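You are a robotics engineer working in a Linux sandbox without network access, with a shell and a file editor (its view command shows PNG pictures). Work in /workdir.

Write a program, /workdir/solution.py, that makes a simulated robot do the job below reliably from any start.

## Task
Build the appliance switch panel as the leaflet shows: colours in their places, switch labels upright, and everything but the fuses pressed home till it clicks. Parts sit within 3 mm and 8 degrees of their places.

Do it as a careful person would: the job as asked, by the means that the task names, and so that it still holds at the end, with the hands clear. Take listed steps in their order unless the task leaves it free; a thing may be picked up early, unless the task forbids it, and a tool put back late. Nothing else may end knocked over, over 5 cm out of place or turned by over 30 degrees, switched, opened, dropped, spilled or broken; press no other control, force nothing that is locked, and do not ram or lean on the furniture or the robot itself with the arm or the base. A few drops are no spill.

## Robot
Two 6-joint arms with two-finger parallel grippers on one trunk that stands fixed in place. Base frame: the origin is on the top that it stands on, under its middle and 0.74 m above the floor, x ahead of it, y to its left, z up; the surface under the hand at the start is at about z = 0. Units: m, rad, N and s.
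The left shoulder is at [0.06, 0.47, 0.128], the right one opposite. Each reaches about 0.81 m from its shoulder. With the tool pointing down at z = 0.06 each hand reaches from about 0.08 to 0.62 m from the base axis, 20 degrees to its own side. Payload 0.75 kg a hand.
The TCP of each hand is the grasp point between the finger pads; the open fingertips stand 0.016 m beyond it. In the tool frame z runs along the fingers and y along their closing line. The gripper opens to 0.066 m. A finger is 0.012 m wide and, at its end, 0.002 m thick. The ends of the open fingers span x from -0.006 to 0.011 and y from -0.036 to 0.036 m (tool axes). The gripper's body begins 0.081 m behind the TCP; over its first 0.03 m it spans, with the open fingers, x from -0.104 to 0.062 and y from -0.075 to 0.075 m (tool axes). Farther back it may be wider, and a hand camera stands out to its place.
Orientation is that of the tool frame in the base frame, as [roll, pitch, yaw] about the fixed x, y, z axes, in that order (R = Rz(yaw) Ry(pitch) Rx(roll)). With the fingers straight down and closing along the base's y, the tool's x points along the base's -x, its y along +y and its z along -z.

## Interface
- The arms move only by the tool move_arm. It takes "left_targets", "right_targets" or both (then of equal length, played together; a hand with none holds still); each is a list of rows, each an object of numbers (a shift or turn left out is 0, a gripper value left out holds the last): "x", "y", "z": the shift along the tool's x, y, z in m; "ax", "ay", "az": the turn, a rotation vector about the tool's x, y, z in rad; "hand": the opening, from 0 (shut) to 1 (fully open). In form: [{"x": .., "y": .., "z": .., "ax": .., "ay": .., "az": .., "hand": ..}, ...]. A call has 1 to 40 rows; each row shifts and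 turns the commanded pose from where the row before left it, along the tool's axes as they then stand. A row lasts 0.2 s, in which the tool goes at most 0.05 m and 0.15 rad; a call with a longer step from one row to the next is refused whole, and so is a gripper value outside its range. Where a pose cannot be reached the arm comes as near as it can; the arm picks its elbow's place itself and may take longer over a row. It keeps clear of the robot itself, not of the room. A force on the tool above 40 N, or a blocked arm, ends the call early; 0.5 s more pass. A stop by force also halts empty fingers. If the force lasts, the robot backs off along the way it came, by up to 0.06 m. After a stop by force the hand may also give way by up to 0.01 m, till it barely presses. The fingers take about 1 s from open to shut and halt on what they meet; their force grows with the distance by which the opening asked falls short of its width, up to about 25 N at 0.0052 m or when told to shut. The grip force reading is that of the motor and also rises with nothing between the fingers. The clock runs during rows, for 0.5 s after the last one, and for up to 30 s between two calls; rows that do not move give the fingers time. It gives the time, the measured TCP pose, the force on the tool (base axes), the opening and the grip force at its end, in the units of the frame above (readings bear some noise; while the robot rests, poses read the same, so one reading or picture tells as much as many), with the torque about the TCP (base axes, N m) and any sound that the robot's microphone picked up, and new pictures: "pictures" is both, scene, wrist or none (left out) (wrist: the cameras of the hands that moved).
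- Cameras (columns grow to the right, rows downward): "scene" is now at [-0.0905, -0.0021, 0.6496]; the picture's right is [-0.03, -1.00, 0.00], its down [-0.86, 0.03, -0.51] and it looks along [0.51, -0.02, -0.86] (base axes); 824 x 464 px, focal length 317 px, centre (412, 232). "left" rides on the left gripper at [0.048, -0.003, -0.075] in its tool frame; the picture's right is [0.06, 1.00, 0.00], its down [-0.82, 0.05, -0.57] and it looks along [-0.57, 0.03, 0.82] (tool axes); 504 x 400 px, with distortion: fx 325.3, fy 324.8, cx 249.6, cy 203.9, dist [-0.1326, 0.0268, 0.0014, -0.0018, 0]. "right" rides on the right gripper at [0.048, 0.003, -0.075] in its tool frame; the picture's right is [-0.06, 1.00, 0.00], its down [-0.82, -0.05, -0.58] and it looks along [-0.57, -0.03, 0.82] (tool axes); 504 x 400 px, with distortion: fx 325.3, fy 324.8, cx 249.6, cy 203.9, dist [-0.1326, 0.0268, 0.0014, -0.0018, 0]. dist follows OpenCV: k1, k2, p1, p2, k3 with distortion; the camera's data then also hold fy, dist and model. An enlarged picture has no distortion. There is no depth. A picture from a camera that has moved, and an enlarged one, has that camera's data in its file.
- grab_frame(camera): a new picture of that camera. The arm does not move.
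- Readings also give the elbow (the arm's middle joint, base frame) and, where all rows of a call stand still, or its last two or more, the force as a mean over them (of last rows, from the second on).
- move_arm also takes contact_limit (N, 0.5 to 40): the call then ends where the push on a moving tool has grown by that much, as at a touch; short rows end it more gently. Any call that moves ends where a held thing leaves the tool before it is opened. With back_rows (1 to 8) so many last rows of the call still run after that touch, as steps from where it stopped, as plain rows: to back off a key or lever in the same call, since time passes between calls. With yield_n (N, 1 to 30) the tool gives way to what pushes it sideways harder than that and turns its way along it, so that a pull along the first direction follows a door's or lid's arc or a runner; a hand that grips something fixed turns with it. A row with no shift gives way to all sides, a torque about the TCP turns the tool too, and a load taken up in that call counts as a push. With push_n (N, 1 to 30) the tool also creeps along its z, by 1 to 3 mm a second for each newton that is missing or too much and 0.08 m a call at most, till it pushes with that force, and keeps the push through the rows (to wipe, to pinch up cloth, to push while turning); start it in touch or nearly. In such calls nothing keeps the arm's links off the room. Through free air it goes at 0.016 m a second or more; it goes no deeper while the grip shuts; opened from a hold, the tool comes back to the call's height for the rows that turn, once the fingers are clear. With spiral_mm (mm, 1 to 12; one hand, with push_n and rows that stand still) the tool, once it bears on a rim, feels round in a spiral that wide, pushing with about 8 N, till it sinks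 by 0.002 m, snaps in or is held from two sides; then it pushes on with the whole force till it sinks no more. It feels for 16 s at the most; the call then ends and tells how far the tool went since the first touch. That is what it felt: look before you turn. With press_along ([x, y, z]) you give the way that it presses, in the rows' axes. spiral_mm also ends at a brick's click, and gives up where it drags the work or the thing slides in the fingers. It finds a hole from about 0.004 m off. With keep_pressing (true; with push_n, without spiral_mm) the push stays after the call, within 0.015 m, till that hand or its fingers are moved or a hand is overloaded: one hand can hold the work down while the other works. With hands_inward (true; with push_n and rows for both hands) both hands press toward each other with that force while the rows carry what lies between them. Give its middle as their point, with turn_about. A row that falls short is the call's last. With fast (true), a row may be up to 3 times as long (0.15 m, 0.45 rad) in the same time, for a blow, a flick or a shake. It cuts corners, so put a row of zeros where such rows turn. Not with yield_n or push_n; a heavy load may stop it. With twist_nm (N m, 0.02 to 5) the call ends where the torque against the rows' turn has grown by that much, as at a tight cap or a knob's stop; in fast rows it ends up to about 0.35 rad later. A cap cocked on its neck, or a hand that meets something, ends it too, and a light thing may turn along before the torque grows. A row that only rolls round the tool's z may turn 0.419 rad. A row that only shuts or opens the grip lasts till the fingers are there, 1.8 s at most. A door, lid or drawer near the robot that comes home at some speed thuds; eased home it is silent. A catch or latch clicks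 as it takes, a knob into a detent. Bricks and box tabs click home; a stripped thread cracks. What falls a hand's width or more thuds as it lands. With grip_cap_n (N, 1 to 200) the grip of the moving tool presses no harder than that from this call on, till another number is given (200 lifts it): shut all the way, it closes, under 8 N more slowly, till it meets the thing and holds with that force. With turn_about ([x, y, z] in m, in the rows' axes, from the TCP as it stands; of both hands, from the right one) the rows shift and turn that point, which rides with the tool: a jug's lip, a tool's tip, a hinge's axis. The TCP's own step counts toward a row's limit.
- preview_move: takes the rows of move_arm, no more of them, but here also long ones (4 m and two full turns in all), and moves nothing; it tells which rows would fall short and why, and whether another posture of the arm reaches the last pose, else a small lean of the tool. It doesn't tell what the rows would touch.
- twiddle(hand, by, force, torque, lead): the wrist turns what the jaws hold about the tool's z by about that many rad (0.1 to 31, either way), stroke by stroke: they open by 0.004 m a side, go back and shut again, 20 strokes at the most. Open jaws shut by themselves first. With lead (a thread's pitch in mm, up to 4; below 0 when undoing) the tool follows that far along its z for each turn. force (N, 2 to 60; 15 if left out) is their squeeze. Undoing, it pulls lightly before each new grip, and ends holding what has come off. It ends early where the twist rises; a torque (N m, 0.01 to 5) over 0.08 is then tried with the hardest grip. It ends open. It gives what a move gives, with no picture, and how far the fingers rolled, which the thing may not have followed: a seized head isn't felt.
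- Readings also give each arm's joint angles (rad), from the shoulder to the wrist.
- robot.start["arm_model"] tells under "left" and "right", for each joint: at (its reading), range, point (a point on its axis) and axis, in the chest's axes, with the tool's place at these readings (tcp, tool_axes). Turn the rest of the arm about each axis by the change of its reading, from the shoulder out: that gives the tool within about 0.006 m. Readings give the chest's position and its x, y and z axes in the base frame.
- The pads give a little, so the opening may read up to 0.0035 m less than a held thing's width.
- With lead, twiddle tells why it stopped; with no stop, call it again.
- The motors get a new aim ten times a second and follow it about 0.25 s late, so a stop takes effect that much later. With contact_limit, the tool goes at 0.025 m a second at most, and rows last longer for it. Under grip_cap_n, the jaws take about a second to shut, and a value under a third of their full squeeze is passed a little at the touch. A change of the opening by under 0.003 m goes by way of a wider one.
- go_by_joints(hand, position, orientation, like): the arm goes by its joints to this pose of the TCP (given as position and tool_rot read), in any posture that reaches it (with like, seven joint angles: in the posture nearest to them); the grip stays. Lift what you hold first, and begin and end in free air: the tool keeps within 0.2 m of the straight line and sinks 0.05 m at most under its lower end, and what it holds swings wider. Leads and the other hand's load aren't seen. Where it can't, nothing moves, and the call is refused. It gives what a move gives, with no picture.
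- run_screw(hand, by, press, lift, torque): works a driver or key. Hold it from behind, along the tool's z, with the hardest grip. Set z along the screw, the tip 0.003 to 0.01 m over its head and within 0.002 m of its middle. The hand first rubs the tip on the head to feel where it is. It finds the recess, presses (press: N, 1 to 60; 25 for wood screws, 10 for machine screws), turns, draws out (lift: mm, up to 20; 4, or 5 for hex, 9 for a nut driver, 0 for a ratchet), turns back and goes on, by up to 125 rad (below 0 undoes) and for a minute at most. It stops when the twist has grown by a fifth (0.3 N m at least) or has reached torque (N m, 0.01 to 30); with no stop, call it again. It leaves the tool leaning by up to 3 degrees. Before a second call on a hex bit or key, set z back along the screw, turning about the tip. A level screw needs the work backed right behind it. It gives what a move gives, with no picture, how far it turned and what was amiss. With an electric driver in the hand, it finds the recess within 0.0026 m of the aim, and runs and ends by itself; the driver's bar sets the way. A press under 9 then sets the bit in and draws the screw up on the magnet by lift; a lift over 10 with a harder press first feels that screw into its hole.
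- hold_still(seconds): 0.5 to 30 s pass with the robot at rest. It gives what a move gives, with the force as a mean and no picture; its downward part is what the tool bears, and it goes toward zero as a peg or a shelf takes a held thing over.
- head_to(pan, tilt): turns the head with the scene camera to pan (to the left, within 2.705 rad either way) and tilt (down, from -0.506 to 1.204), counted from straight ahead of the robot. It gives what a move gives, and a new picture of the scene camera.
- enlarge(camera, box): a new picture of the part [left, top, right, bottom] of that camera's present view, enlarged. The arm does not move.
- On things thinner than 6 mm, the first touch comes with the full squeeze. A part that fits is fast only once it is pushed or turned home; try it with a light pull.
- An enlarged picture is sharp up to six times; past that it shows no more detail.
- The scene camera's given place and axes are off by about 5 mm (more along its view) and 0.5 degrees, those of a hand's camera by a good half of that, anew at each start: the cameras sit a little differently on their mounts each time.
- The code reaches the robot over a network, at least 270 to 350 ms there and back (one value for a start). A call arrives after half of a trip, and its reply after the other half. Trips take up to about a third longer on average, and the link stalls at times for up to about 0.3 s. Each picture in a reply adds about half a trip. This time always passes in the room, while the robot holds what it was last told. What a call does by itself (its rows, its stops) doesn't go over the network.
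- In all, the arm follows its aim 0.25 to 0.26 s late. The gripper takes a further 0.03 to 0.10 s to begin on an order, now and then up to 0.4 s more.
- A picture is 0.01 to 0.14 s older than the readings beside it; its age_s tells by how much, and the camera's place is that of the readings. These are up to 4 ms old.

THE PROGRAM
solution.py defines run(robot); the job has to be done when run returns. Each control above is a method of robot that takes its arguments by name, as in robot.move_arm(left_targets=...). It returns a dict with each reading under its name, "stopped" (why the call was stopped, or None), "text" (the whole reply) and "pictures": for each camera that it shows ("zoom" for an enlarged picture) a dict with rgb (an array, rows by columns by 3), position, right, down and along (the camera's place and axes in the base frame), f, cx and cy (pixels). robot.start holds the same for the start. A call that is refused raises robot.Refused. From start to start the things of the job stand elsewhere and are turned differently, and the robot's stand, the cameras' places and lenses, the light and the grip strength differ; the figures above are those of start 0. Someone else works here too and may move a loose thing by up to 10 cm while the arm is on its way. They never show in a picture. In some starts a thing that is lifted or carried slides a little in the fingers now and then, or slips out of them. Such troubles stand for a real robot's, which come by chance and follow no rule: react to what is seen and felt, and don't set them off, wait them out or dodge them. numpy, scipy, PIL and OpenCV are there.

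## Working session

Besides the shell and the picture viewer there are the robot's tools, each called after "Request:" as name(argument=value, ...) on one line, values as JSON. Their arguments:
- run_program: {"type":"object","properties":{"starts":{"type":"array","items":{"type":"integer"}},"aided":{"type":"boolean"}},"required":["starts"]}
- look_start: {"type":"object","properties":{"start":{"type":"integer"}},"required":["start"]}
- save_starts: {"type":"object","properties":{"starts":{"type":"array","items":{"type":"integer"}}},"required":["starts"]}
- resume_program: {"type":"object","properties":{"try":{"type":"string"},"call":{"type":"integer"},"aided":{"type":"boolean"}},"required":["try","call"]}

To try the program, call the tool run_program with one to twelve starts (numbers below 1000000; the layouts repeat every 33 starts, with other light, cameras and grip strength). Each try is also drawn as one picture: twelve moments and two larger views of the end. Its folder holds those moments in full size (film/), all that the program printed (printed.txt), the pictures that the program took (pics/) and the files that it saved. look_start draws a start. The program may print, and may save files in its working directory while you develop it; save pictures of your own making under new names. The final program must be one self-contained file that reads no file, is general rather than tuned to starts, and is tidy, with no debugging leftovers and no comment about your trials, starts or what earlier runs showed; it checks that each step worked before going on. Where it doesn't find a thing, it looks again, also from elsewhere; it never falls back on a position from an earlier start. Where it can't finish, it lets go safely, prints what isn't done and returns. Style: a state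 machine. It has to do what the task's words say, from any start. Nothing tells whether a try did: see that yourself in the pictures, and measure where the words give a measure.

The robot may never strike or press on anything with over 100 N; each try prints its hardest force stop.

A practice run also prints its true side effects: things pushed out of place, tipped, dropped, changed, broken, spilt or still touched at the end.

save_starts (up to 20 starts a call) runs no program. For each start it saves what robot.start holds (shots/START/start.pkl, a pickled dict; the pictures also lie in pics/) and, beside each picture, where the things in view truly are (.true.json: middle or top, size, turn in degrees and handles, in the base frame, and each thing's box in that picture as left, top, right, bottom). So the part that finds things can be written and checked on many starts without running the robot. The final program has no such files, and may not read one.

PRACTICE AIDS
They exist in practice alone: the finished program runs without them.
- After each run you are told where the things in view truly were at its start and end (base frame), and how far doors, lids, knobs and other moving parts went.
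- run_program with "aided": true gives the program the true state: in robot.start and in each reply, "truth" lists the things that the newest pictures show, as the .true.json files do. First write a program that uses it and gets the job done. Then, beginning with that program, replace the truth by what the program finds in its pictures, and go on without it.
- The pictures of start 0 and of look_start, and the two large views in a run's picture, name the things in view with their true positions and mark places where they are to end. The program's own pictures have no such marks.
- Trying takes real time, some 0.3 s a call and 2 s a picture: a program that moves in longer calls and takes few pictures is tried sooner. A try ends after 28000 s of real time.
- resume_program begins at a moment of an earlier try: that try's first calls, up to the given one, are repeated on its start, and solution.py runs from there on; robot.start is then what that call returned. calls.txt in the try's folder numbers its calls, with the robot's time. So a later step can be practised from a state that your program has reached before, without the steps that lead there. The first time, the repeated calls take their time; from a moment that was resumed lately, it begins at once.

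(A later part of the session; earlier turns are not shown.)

```bash
cd /workdir; cat src/j_job.py; cat dev/hooks.py; cat dev/build.py; cat dev/lg.sh
```

```text
# ---------------------------------------------------------------- the job

MOST_TRIES = 12
DITHER = np.array([(0, 0), (0, 0), (0.8, 0), (-0.8, 0), (0, 0.8), (0, -0.8), (0.7, 0.7), (-0.7, -0.7)]) * MM


def slot_miss(kind, slot, frame):
    """How far a part's worst corner lies beside its place in the slot, and how far above it its ends lie."""
    local = inverse(slot) @ frame
    ends = np.outer((-0.45, 0.45), (EY if kind.long else EX) * kind.size) * bool(kind.period)
    off = carry(local, ends) - ends
    return np.linalg.norm(off[:, :2], axis=1).max(), off[:, 2].max()


def press_frame(step, panel, rot):
    """The tool frame, turned by rot, at which the lowest corners of the fingertips meet a part that is home."""
    corner = TIP - EX * np.clip(rot[2, 0] * 30, -5, 5) * MM
    return pose(carry(panel @ step.slot, EZ * step.kind.ledge[0] * MM) - rot @ corner, rot)


class Job:
    """The state machine: each state is a method that returns the next state."""

    def __init__(self, robot):
        self.station = Station(robot)
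        self.link, self.planner = self.station.link, Planner(self.station)
        self.stages, self.built, self.tries = leaflet_stages(), [], Counter()
        self.searched = 0
        self.move = self.held = self.panel = self.goal = None
        self.entries = self.presses = self.since = self.audited = 0

    def run(self):
        state = self.calibrate
        while state:
            state = state()

    def pending(self):
        return [step for stage in self.stages for step in stage if step not in self.built]

    def wanted(self):
        return Counter((step.kind, step.colour) for step in self.pending())

    def missing(self):
        return self.wanted() - Counter((part.kind, part.colour) for part in self.station.parts)

    # finding out what to do

    def calibrate(self):
        station = self.station
        for arm in station.arms:
            station.park(arm)
        if not any(station.find_housing(tilt) for tilt in (1.05, 0.95, 1.15)):
            print("The housing is nowhere to be seen.")
            return self.finish
        station.find_fixtures()
        for arm in station.arms:
            if not (station.calibrate(arm) or station.calibrate(arm)):
                print("The %s hand's camera shows too little to work by." % arm.side)
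                return self.finish
        station.find_fixtures()
        return self.survey

    def survey(self):
        if not self.pending():
            return self.finish
        self.station.survey(self.wanted())
        return self.search if self.missing() and not self.searched else self.plan

    def search(self):
        """Looks with the hands' cameras where the scene camera can't see, and failing that everywhere."""
        station = self.station
        x, y, _ = station.housing()[:3, 3]
        spots = [(x + 0.11, y + 0.05), (x + 0.11, y - 0.05)]
        if self.searched:
            spots += list(product(np.arange(0.08, 0.7, 0.14), np.arange(-0.6, 0.55, 0.16)))
        self.searched += 1
        for spot in spots:
            way = self.planner.lookout(np.array([*spot, 0.0]))
            if way and self.missing():
                view = station.travel(*way, hand=OPEN, still=1, picture=True)
                station.hand_survey(way[0], view, self.wanted())
        return self.plan

    def plan(self):
        stage = next(steps for steps in ([step for step in stage if step not in self.built] for stage in self.stages) if steps)
        for step in sorted((step for step in stage if self.tries[step] < MOST_TRIES), key=lambda step: self.tries[step]):
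            parts = [part for part in self.station.parts if part.kind is step.kind and part.colour in (step.colour, None)]
            moves = [move for move in (self.planner.plan(part, step) for part in parts) if move]
            if moves:
                self.tries[step] += 1
                self.move = min(moves, key=lambda move: move.cost + 5 * (move.part.colour is None))
                return self.approach
        return self.search if self.searched < 3 else self.finish

    # taking a part

    def approach(self):
        """Hovers over the part, twice, and sees where it really stands."""
        station, move = self.station, self.move
        arm, part = move.arm, move.part
        top = carry(move.frame, part.kind.corners)[:, 2].max()
        over = top - carry(move.frame @ move.grip.tool, TIP)[2]
        if not arm.can_follow(station.route(arm, move.frame @ move.grip.tool)):
            self.planner.refuse(arm, move.frame @ move.grip.tool)
            return self.plan
        for rise, reach in ((over + 30 * MM, 18 * MM), (over + 5 * MM, 4 * MM)):
            tool = move.frame @ move.grip.tool
            goal, options = raised(arm, tool, tool[2, 3] + rise), dict(hand=move.opening, still=1, picture=True)
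            view = station.travel(arm, goal, **options) if reach > 5 * MM else arm.go(goal, 0.015, **options)
            others = [(other.kind.shape, other.frame) for other in station.parts if other is not part]
            seen = station.finder(view, [arm.jaws(), *others]).fit(
                part.kind, part.colour, [move.frame], reach, 3 * MM, 0.7 * DEG)
            if seen.score < GOOD - 0.1:
                station.parts.remove(part)
                self.searched = 0
                return self.survey
            moved, move.frame = norm(seen.middle() - carry(move.frame, part.kind.centre)), seen.frame
            if moved > 8 * MM or seen.colour not in (part.colour, None):
                part.frame, part.colour = seen.frame, seen.colour
                return self.plan
        return self.grasp

    def grasp(self):
        move = self.move
        arm, tool = move.arm, move.frame @ move.grip.tool
        for _ in range(3):
            arm.go(tool, 0.008, free=False)
            miss = norm(carry(arm.tool(), TIP) - carry(tool, TIP))
            if miss < 1 * MM or arm.short:
                break
        if miss > 3 * MM or arm.short:
            self.planner.refuse(arm, tool, 3.0)
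            return self.withdraw
        arm.send([], hand=0, still=1)
        self.station.parts.remove(move.part)
        if not -3.5 * MM < arm.opening() - move.grip.width < 2 * MM:
            return self.withdraw
        self.held, self.entries = inverse(move.grip.tool), 0
        view = arm.go(raised(arm, arm.tool(), tool[2, 3] + 35 * MM), 0.012, still=1, picture=True)
        if not self.see_held(view, 12):
            return self.withdraw
        return self.align if move.step else self.set_down

    def see_held(self, view, reach=6):
        """Sees how the part sits in the fingers now; tells whether it is still there."""
        arm, shape = self.move.arm, self.move.part.kind.shape
        tool, blockers = arm.tool(), [(*arm.jaws(), 0.8 * MM)]
        if arm.opening() < self.move.grip.width - 5 * MM:
            return False
        trust = belief((2 * MM, 1 * MM, 2 * MM), (1 * DEG, 3 * DEG, 1 * DEG), tool[:3, :3])
        fit = search([view], shape, tool @ self.held, trust, reach, blockers, keep=1)
        if fit.share < 0.65:
            pivots = [tool @ pose(TIP * 0.8, turn(EY * angle * DEG)) @ pose(-TIP * 0.8) for angle in range(-24, 25, 6)]
            loose = belief((8 * MM, 1 * MM, 8 * MM), (1.5 * DEG, 20 * DEG, 1.5 * DEG), tool[:3, :3])
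            wide = search([view], shape, tool @ self.held, loose, 30, blockers, depths=(-5 * MM, 0, 5 * MM),
                          starts=[pivot @ self.held for pivot in pivots], keep=4)
            fit = wide if wide.share > fit.share + 0.08 else fit
        if fit.share > 0.4:
            self.held = inverse(tool) @ fit.frame
        return True

    def withdraw(self):
        """Opens the hand where it is and takes it straight up."""
        arm = self.move.arm
        arm.send([], hand=min(self.move.grip.width + 8 * MM, OPEN), still=1)
        arm.go(raised(arm, arm.tool(), arm.tool()[2, 3] + 40 * MM), 0.012)
        self.searched = 0
        return self.survey

    def set_down(self):
        """Stands the part on the bench, for another grip or the other hand."""
        station, move = self.station, self.move
        arm, kind = move.arm, move.part.kind
        view = station.travel(arm, shifted(move.goal, EZ * 15 * MM) @ inverse(self.held), 0.03, still=1, picture=True)
        if not self.see_held(view):
            return self.withdraw
        arm.go(shifted(move.goal, EZ * 4 * MM) @ inverse(self.held), 0.008)
        arm.go(shifted(move.goal, -EZ * 1.5 * MM) @ inverse(self.held), 0.003, free=False, still=1)
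        station.parts.append(Part(kind, move.part.colour, move.goal))
        return self.withdraw

    # putting it in

    def measure(self, view):
        """Sees the held part and the panel; returns the part's frame, or None if the part is gone."""
        if not self.see_held(view):
            return None
        arm = self.move.arm
        panel = self.station.see_panel(arm, view, [(self.move.part.kind.shape, arm.tool() @ self.held)])
        self.panel = self.station.housing() if panel is None else panel
        return arm.tool() @ self.held

    def over_slot(self, rise):
        """The tool frame that holds the part this far above home."""
        return shifted(self.panel @ self.goal, (*DITHER[self.entries], rise)) @ inverse(self.held)

    def align(self):
        """Comes down over the slot in steps, looking each time, till the part is in line with it."""
        station, move = self.station, self.move
        arm, kind = move.arm, move.part.kind
        if not self.entries:
            self.panel = station.housing()
            self.goal = inverse(self.panel) @ shifted(move.goal, -EZ * LET_GO)
        for count, rise in enumerate((10, 6, 3, 3, 3, 3) if self.entries else (22, 10, 5, 3, 3, 3, 3)):
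            tool = self.over_slot((kind.entry + rise) * MM)
            first = not count and not self.entries
            view = (station.travel(arm, tool, 0.03, still=1, picture=True) if first
                    else arm.go(tool, 0.006, free=bool(count), still=1, picture=True))
            frame = self.measure(view)
            if frame is None:
                return self.withdraw
            beside, _ = slot_miss(kind, shifted(self.panel @ self.goal, (*DITHER[self.entries], 0)), frame)
            if rise <= 5 and beside < 0.5 * MM + 0.1 * MM * count * (rise <= 3):
                break
        self.since = len(self.link.sounds)
        return self.insert

    def insert(self):
        """Lowers the part into its slot, and comes up again if it hangs on an edge."""
        move = self.move
        arm, kind = move.arm, move.part.kind
        first = kind.entry * MM - 5 * MM
        for rise in np.linspace(first, LET_GO, math.ceil((first - LET_GO) / (8 * MM)) + 1):
            tool = self.over_slot(rise)
            view = arm.go(tool, 0.004, free=False, still=1, picture=True)
            behind = arm.tool()[2, 3] - tool[2, 3]
            frame = self.measure(view)
            if frame is None:
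                return self.withdraw
            beside, above = slot_miss(kind, self.panel @ self.goal, frame)
            if arm.short or (behind + above - rise) / 2 > 2.3 * MM or above - rise > 4 * MM:
                self.entries += 1
                return self.align if self.entries < len(DITHER) else self.put_aside
        self.presses = 0
        return self.release

    def put_aside(self):
        """Gives up this grip: finds a spot on the bench from which to take the part anew."""
        move = self.move
        self.planner.refuse(move.arm, move.goal @ move.grip.tool, 3.0)
        move.goal = self.planner.aside(move)
        return self.withdraw if move.goal is None else self.set_down

    def release(self):
        """Lets go just above home, with the fingertips left over the part's ledge."""
        arm, step = self.move.arm, self.move.step
        if step.kind.ledge is None:
            arm.send([], hand=self.move.grip.width + 8 * MM, still=1)
            return self.inspect
        opening = step.kind.ledge[1] * MM
        if opening > self.move.grip.width:
            arm.send([], hand=opening, still=1)
        else:
            arm.send([], hand=self.move.grip.width + 6 * MM, still=1)
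            tool, ledge = arm.tool(), press_frame(step, self.panel, arm.tool()[:3, :3])
            arm.go(shifted(tool, EZ * (ledge[2, 3] + 9 * MM - tool[2, 3])), 0.006, free=False)
            arm.go(shifted(ledge, EZ * 7 * MM), 0.01, hand=opening, still=4)
        return self.press

    def push_home(self, arm, step, most):
        """With the fingertips over the ledge: bears down, ever harder, till it clicks or the push is most newtons."""
        ledge, since = press_frame(step, self.panel, arm.tool()[:3, :3]), len(self.link.sounds)
        arm.go(shifted(ledge, EZ * 1 * MM), 0.003, free=False, still=1)
        rest, push = arm.aim, 0.0
        for _ in range(12):
            height = carry(arm.tool(), TIP)[2]
            if self.link.clicked(since) or arm.short or push > most or height < carry(ledge, TIP)[2] - 3 * MM:
                break
            give = arm.bear(-3 * EZ, still=1)
            push = max(push + 3 - (height - carry(arm.tool(), TIP)[2]) / give, 0)
        if not arm.short:
            arm.send([rest])
        if step.kind in (SWITCH, BARREL):
            arm.send([], hand=arm.opening() + 6 * MM)
        arm.go(shifted(arm.tool(), EZ * 8 * MM), 0.004, free=False)

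    def press(self):
        if not self.link.clicked(self.since):
            self.push_home(self.move.arm, self.move.step, 18)
        self.presses += 1
        return self.inspect

    def inspect(self):
        """Looks whether the part is home."""
        station, arm, step = self.station, self.move.arm, self.move.step
        kind, tool = step.kind, arm.tool()
        arm.go(raised(arm, tool, tool[2, 3] + 22 * MM), 0.008, free=False)
        view = arm.send([], hand=OPEN, picture=True)
        panel = station.see_panel(arm, view, [(kind.shape, self.panel @ self.goal)])
        self.panel = station.housing() if panel is None else panel
        home = self.panel @ self.goal
        blockers = [(*arm.jaws(), 0.8 * MM), (station.panel, self.panel, -0.5 * MM)]
        fit = search([view], kind.shape, home, belief((1.5 * MM, 1.5 * MM, 4 * MM), 2 * DEG), 10, blockers)
        beside, above = slot_miss(kind, home, fit.frame)
        there = fit.share > 0.5 and beside < 2.5 * MM and above < 2.5 * MM
        if there and (kind.ledge is None or self.link.clicked(self.since)) or self.presses >= 4 and there:
            self.built.append(step)
            station.panel.join(kind.shape, self.goal)
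            return self.audit
        if kind.ledge and self.presses < 4 and fit.share > 0.5:
            ledge = press_frame(step, self.panel, tool[:3, :3])
            arm.go(raised(arm, ledge, ledge[2, 3] + 24 * MM), 0.01, hand=kind.ledge[1] * MM + 4 * MM * (kind in (SWITCH, BARREL)), still=4)
            arm.go(shifted(ledge, EZ * 6 * MM), 0.006, free=False)
            arm.send([], hand=kind.ledge[1] * MM, still=1)
            return self.press
        return self.withdraw

    def audit(self):
        return self.survey

    def finish(self):
        for arm in self.station.arms:
            self.station.park(arm)
        for step in self.pending():
            print("Not done: the %s." % step)
        if not self.pending():
            print("The panel is built.")


def run(robot):
    Job(robot).run()
# ---- dev hooks
import pickle, time, os, json, traceback
np.set_printoptions(linewidth=200,suppress=True,precision=2)
U=np.array([1e3,1e3,1e3,1/DEG,1/DEG,1/DEG])
class _Dev: n=0; log=[]; fits=[]; depth=0; out=None; shapes={}; events=[]; job=None
def say(*a):
    if _Dev.out is None: _Dev.out=open('log.txt','w',buffering=1)
    print(f'[{_Dev.n}]',*a,file=_Dev.out)
_call=Link.call
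def _hcall(self,control,**kw):
    r=_call(self,control,**kw); _Dev.n+=1
    d={k:v for k,v in r.items() if k not in('pictures','text','truth')}; d['pics']={c:{k:v for k,v in p.items() if k!='rgb'} for c,p in (r.get('pictures') or {}).items()}
    for c,p in (r.get('pictures') or {}).items():
        p['name']=f'{_Dev.n:04d}_{c}'
        if c!='zoom': cv2.imwrite('p'+p['name']+'.jpg',np.ascontiguousarray(p['rgb'])[:,:,::-1],[cv2.IMWRITE_JPEG_QUALITY,97,cv2.IMWRITE_JPEG_SAMPLING_FACTOR,cv2.IMWRITE_JPEG_SAMPLING_FACTOR_444])
    d['call']=control; d['kw']=kw; d['n']=_Dev.n; _Dev.log.append(d)
    known=('time','left_','right_','chest','head','left joints allow','right joints allow','truth','scene','left:','right:','zoom','stops so far','taken','every row')
    extra=[l for l in r['text'].split('\n') if l.strip() and not l.startswith(known)]
    if extra and control!='enlarge': say('   !!',' | '.join(extra)[:260])
    return r
Link.call=_hcall
_vinit=View.__init__
def _hview(self,picture,frame):
    _vinit(self,picture,frame); self.name=picture.get('name','start'); self.meta={k:v for k,v in picture.items() if k!='rgb'}
View.__init__=_hview
_bv=Station.bench_view
def _hbv(self):
    v=_bv(self); v.name=f'{_Dev.n:04d}_bench'; cv2.imwrite('p'+v.name+'.jpg',v.rgb[:,:,::-1],[cv2.IMWRITE_JPEG_QUALITY,95,cv2.IMWRITE_JPEG_SAMPLING_FACTOR,cv2.IMWRITE_JPEG_SAMPLING_FACTOR_444])
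    _Dev.events.append(dict(n=_Dev.n,what='bench',view=(v.name,v.meta,v.frame),cal=self.calibration.state.copy(),joints=[a.joints() for a in self.arms],fixtures={k:f for k,(s,f) in self.fixtures.items()},
        known=[(p.kind.name,p.colour,p.frame) for p in self.parts],built=[str(s) for s in _Dev.job.built])); return v
Station.bench_view=_hbv
def _sh(s):
    key=(len(s.rows),len(s.solids),float(np.abs(s.rows).sum()),float(np.abs(np.vstack(s.corners)).sum()) if s.corners else 0)
    if key not in _Dev.shapes: _Dev.shapes[key]=('SHAPE',{k:(list(v) if isinstance(v,list) else v) for k,v in s.__dict__.items()})
    return _Dev.shapes[key]
def _flat(o):
    if isinstance(o,Shape): return _sh(o)
    if isinstance(o,(list,tuple)): return type(o)(_flat(x) for x in o)
    if isinstance(o,dict): return {k:_flat(v) for k,v in o.items()}
    return o
_last=[None]
def _wrapfit(fn,name):
    def w(views,shape,*a,**k):
        _Dev.depth+=1
        try: f=fn(views,shape,*a,**k)
        finally: _Dev.depth-=1
        if _Dev.depth==0:
            _last[0]=f; _Dev.fits.append(dict(n=_Dev.n,fn=name,views=[(v.name,v.meta,v.frame) for v in views],shape=_sh(shape),a=_flat(a),k=_flat(k),frame=f.frame,share=f.share,count=f.count))
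        return f
    return w
search=_wrapfit(search,'search')
_ff=Finder.fit
def _hff(self,kind,colour,starts,*a,**k):
    p=_ff(self,kind,colour,starts,*a,**k); v=self.view
    if 'bench' not in v.name:
        if len(starts)==1 or p.score>GOOD: say('  fit',kind.name,p.colour,'%.2f'%p.score,gap(starts[0],p.frame)*U)
        _Dev.fits.append(dict(n=_Dev.n,fn='fit',views=[(v.name,v.meta,v.frame)],shape=_sh(kind.shape),a=(),k=dict(blockers=_flat(self.blockers[8:9])),frame=p.frame,share=p.score,count=0))
    return p
Finder.fit=_hff
def _state(name):
    fn=getattr(Job,name)
    def w(self):
        _Dev.job=self; t=time.process_time(); nxt=fn(self); m=self.move; x=''
        if name=='plan' and nxt==self.approach:
            T=m.frame@m.grip.tool; G=m.goal@m.grip.tool
            x='== %s %s -> %s | %s tilt %.0f yaw %.0f>%.0f open %.0f cost %.1f at %s'%(m.part.colour,m.part.kind.name,m.step or 'bench %s'%m.goal[:2,3],m.arm.side,math.asin(np.clip(T[:3,2]@turn(EZ*tool_heading(T))[:,0],-1,1))/DEG,tool_heading(T)/DEG,tool_heading(G)/DEG,m.opening*1e3,m.cost,(m.frame[:3,3]*1e3).round())
        if name in('survey','search'):
            x='%d parts, missing %s, clutter %s'%(len(self.station.parts),[(k.name,c) for k,c in self.missing()],[(f[:2,3]*1e3).round().tolist() for s,f in self.station.clutter])
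        if name=='calibrate': x=str(self.station.calibration.state[36:48]*np.r_[U,U])+str({k:(f[:2,3]*1e3).round() for k,(s,f) in self.station.fixtures.items()})
        if name=='grasp': x='opening %.1f'%(m.arm.opening()*1e3)
        if name=='inspect' and _last[0]: x='share %.2f %s'%(_last[0].share,gap(np.eye(4),inverse(self.panel@self.goal)@_last[0].frame)*U)
        say(name,'>',getattr(nxt,'__name__',None),x,'(%.0fs)'%(time.process_time()-t) if time.process_time()-t>5 else ''); return nxt
    w.__name__=name; setattr(Job,name,w)
for _n in [n for n,f in vars(Job).items() if callable(f) and f.__code__.co_argcount==1 and n not in('run','pending','wanted','missing','stage','__init__')]: _state(_n)
_sheld=Job.see_held
def _hheld(self,view,*a):
    h=self.held; r=_sheld(self,view,*a); d=gap(h,self.held)*U; self._hs=_last[0].share
    if a or not r or norm(d[:3])>1 or norm(d[3:])>1.5 or _last[0].share<.6: say('  held',r,'%.2f'%_last[0].share,d)
    return r
Job.see_held=_hheld
_meas=Job.measure
def _hmeas(self,view):
    f=_meas(self,view)
    if f is not None: say('  rel %.2f %.2f'%(self._hs,_last[0].share),gap(self.panel@self.goal,f)*U,'F',np.array(self.move.arm.read('contact_force')).round())
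    return f
Job.measure=_hmeas
_bear=Arm.bear
def _hbear(self,force,**k):
    a=carry(self.tool(),TIP); g=_bear(self,force,**k); say('  bear',(carry(self.tool(),TIP)-a)*1e3,'give %.2f'%(g*1e3),'F',np.array(self.read('contact_force')).round()); return g
Arm.bear=_hbear
def dump():
    pickle.dump(_Dev.log,open('log.pkl','wb')); pickle.dump(_Dev.fits,open('fits.pkl','wb')); pickle.dump(_Dev.events,open('events.pkl','wb'))
def guarded(fn):
    def run(robot):
        try: fn(robot)
        except Exception: say(traceback.format_exc()); print(traceback.format_exc()[-600:])
        finally: dump()
    return run
import sys,glob
parts=[open(f).read().rstrip('\n')+'\n\n\n' for f in sorted(glob.glob('/workdir/src/*.py'))]
if len(sys.argv)>1: parts+=[open('/workdir/dev/hooks.py').read()]+[open(f).read() for f in sys.argv[1:]]+['\nrun=guarded(run)\n']
src=''.join(parts).rstrip('\n')+'\n'; compile(src,'solution.py','exec'); open('/workdir/solution.py','w').write(src); print(len(src.split('\n')),'lines')
#!/bin/bash
# lg.sh RUN from to [grep -v pattern]
awk -v a=$2 -v b=$3 '{n=substr($1,2)+0; if(n>=a&&n<=b)print}' /workdir/runs/$1/log.txt | grep -Ev "${4:-^$}" | cut -c1-${W:-130} | sed 's/  */ /g' | head -${N:-70}
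```

```bash
cd /workdir; cat dev/x6.py; cat dev/sf.py; sed -n 1,60p dev/vt.py; ls runs; df -h /workdir | tail -1
```

```text
_cal=Job.calibrate
def calibrate(self):
    for a in self.station.arms: a.rebase(shifted(a.tool(),EZ*.01))
    return _cal(self)
Job.calibrate=calibrate
_align=Job.align; _steer=Arm.steer; FR=[]
def steer(self,path,free=True,**k):
    b=self.joints(); v=_steer(self,path,free,**k)
    FR.append((_Dev.n,self.side,free,b,np.array(path),self.joints(),self.aim_joints(),self.friction.offset.copy(),self.friction.band.copy())); return v
Arm.steer=steer
def align(self):
    m=self.move
    if m.part.kind is not SWITCH: return _align(self)
    S=self.station; arm=m.arm; kind=SWITCH; rng=np.random.default_rng(0)
    self.panel=S.housing(); self.goal=inverse(self.panel)@shifted(m.goal,-EZ*LET_GO); self.entries=0
    def rel(): return gap(self.panel@self.goal,arm.tool()@self.held)
    def look(v):
        p=S.see_panel(arm,v,[(kind.shape,arm.tool()@self.held)]); self.panel=S.housing() if p is None else p
    def creep(off,z,**k):
        r=rel(); return arm.creep((arm.tool()@self.held)[:3,3],np.r_[off-r[:2],z-r[2]],-r[5]*(abs(r[5])>.5*DEG),still=1,**k)
    def log(t): say(t,rel()*U,np.array(arm.read('contact_force')).round())
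    v=S.travel(arm,self.over_slot(45*MM),.03,still=1,picture=True); self.measure(v)
    say('elbow',arm.joints()[2],'give',arm.give(arm.tool()[:3,3])*1e3)
    for trial in range(12):
        d=(0,1,2)[trial%3]*MM; a=rng.uniform(0,7); off=d*np.array([math.cos(a),math.sin(a)])
        say('TRIAL',off*1e3)
        look(arm.go(self.over_slot(40*MM),.01,free=False,still=1,picture=True))
        look(arm.go(self.over_slot(32*MM),.006,still=1,picture=True)); log(' go')
        for k in range(5):
            r=rel()
            if k and norm(r[:2]-off)<.5*MM and r[2]<27*MM: break
            creep(off,min(r[2],26*MM) if r[2]>27*MM else r[2]); log(' creep')
        z=rel()[2]; stalls=0
        for k in range(12):
            z=rel()[2]
            if z<12*MM: break
            depth=max(4*MM,(2.5+.5*stalls)*arm.give(arm.tool()[:3,3]))
            rub=(.5+.5*stalls)*MM*(stalls>0)
            creep(off if z>19*MM else rel()[:2],max(z-depth,9*MM),rub=min(rub,3*MM),free=False); log(' down rub %.1f'%(rub*1e3))
            stalls=stalls+1 if z-rel()[2]<1.2*MM else 0
        v=arm.creep((arm.tool()@self.held)[:3,3],EZ*(30*MM-rel()[2]),free=False,still=1,picture=True); self.measure(v)
    pickle.dump(FR,open('fr.pkl','wb'))
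    say('SPIRAL'); off=np.array([1.5,-1.])*MM
    creep(off,25*MM); creep(off,24*MM); log(' before')
    r=self.link.call('move_arm',**{arm.side+'_targets':[{}]*3},push_n=3,spiral_mm=4,press_along=(arm.aim[:3,:3].T@-EZ).tolist(),pictures='wrist'); log(' after')
    arm.send([],hand=.04,still=2); return None
Job.align=align
exec(open('/workdir/dev/vt.py').read())
# sf.py RUN mode(p=pics,f=fits,c=cropped fits) scale n...
run,mode,k=sys.argv[1],sys.argv[2],float(sys.argv[3]); ns=[int(a) for a in sys.argv[4:]]
showpics(run,ns,k) if mode=='p' else showfits(loadfits(run),ns,k,mode=='c')
import json,glob,pickle,sys
from PIL import Image
for f in sorted(glob.glob('/workdir/src/*.py')): exec(open(f).read())
def loadpic(run,n):
    d=glob.glob(f'/workdir/runs/{run}*')[0]
    f=glob.glob(f'{d}/pics/{n:03d}_*.png')[0]
    p=json.load(open(f[:-4]+'.json')); p['rgb']=np.array(Image.open(f).convert('RGB')); return p
def camframe(p):
    R=np.column_stack([p['right'],p['down'],p['along']]); u,_,vt=np.linalg.svd(R); return pose(p['position'],u@vt)
def loadview(run,n):
    p=loadpic(run,n); return View(p,camframe(p))
def overlay(view,items,k=2,crop=False,text=''):
    im=cv2.resize(view.rgb,None,fx=k,fy=k,interpolation=cv2.INTER_CUBIC)
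    im=(255*(im/255.)**0.75).astype(np.uint8); allp=[]
    for it in items:
        shape,frame=it[:2]; bl=it[2] if len(it)>2 else ()
        t=Trace(view,shape,frame,bl)
        if not len(t.rows): continue
        off,cl=t.measure(1.5); allp.append(t.pixels)
        for p,o,c in zip(t.pixels,off,cl):
            q=(p+.5)*k-.5
            cv2.circle(im,tuple(np.round(q*16).astype(int)),12,(0,255,255) if c>.4 and abs(o)<1 else (255,0,255),-1,cv2.LINE_AA,4)
    if crop and allp:
        P=np.vstack(allp)*k; a=np.maximum(P.min(0)-25,0).astype(int); b=(P.max(0)+25).astype(int); im=im[a[1]:b[1],a[0]:b[0]].copy()
    cv2.putText(im,text,(3,14),0,.45,(255,255,0),1,cv2.LINE_AA)
    return im
def sheet(ims,out='/workdir/dev/m.png',W=1800):
    x=y=h=0; pos=[]
    for im in ims:
        if x+im.shape[1]>W: x=0;y+=h;h=0
        pos.append((x,y)); x+=im.shape[1]; h=max(h,im.shape[0])
    S=np.zeros((y+h,max(p[0]+i.shape[1] for p,i in zip(pos,ims)),3),np.uint8)
    for (x,y),im in zip(pos,ims): S[y:y+im.shape[0],x:x+im.shape[1]]=im
    Image.fromarray(S).save(out)
def fitdims(mk,D,keys,views,frames,trust=None,reaches=(4,3,2,2,1.5,1.5,1.5),sig=2.0,blockers=None):
    D=dict(D); D0=dict(D); frames=list(frames); nk=len(keys)
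    trust=belief(.02,10*DEG) if trust is None else trust
    for reach in reaches:
        s=mk(D); ss=[mk({**D,k:D[k]+1e-4}) for k in keys]
        n=nk+6*len(views); H=np.zeros((n,n)); g=np.zeros(n); rs=[]
        for i,(V,F) in enumerate(zip(views,frames)):
            bl=blockers[i] if blockers else ()
            t=Trace(V,s,F,bl); off,cl=t.measure(reach); J=np.zeros((len(off),n))
            J[:,nk+6*i:nk+6*i+6]=t.slopes(F[:3,3])
            for j,s2 in enumerate(ss):
                t2=Trace(V,s2,F,bl)
                if len(t2.rows)==len(t.rows): J[:,j]=((t2.pixels-t.pixels)*t.across).sum(1)/1e-4
            w=t.weight*cl/(1+(off/(.5*reach))**2)**1.5
            H+=(J.T*w)@J; g+=(J.T*w)@off; H[nk+6*i:nk+6*i+6,nk+6*i:nk+6*i+6]+=trust
            rs.append(np.sqrt((w*off**2).sum()/w.sum()))
        H[:nk,:nk]+=np.eye(nk)/sig**2; g[:nk]+=np.array([D0[k]-D[k] for k in keys])/sig**2
        x=np.linalg.solve(H,g)
        for j,k in enumerate(keys): D[k]+=x[j]
        frames=[nudged(F,x[nk+6*i:nk+6*i+6]) for i,F in enumerate(frames)]
    sd=np.sqrt(np.diag(np.linalg.inv(H)))
    print('  '.join(f'{k}={D[k]:.2f}({sd[j]:.2f})' for j,k in enumerate(keys)),' rms',np.round(rs,2))
    return D,frames
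SH={'left':np.array([.06,.47,.128]),'right':np.array([.06,-.47,.128])}
def loadlog(run): return pickle.load(open(glob.glob(f'/workdir/runs/{run}*/log.pkl')[0],'rb'))
def rpose(d,a): return pose(d[a+'_position'],Rotation.from_euler('xyz',d[a+'_tool_rot']).as_matrix())
002_start1
003_start0
004_start0
005_start0
006_start0
006_start12
006_start7
007_start0
008_start0
009_start1
009_start10
009_start11
009_start14
009_start17
009_start19
009_start3
009_start5
010_start10
011_start0
011_start1
011_start10
012_start0
012_start10
013_start1
013_start10
/dev/vda        252G  2.6G   79G   4% /
```

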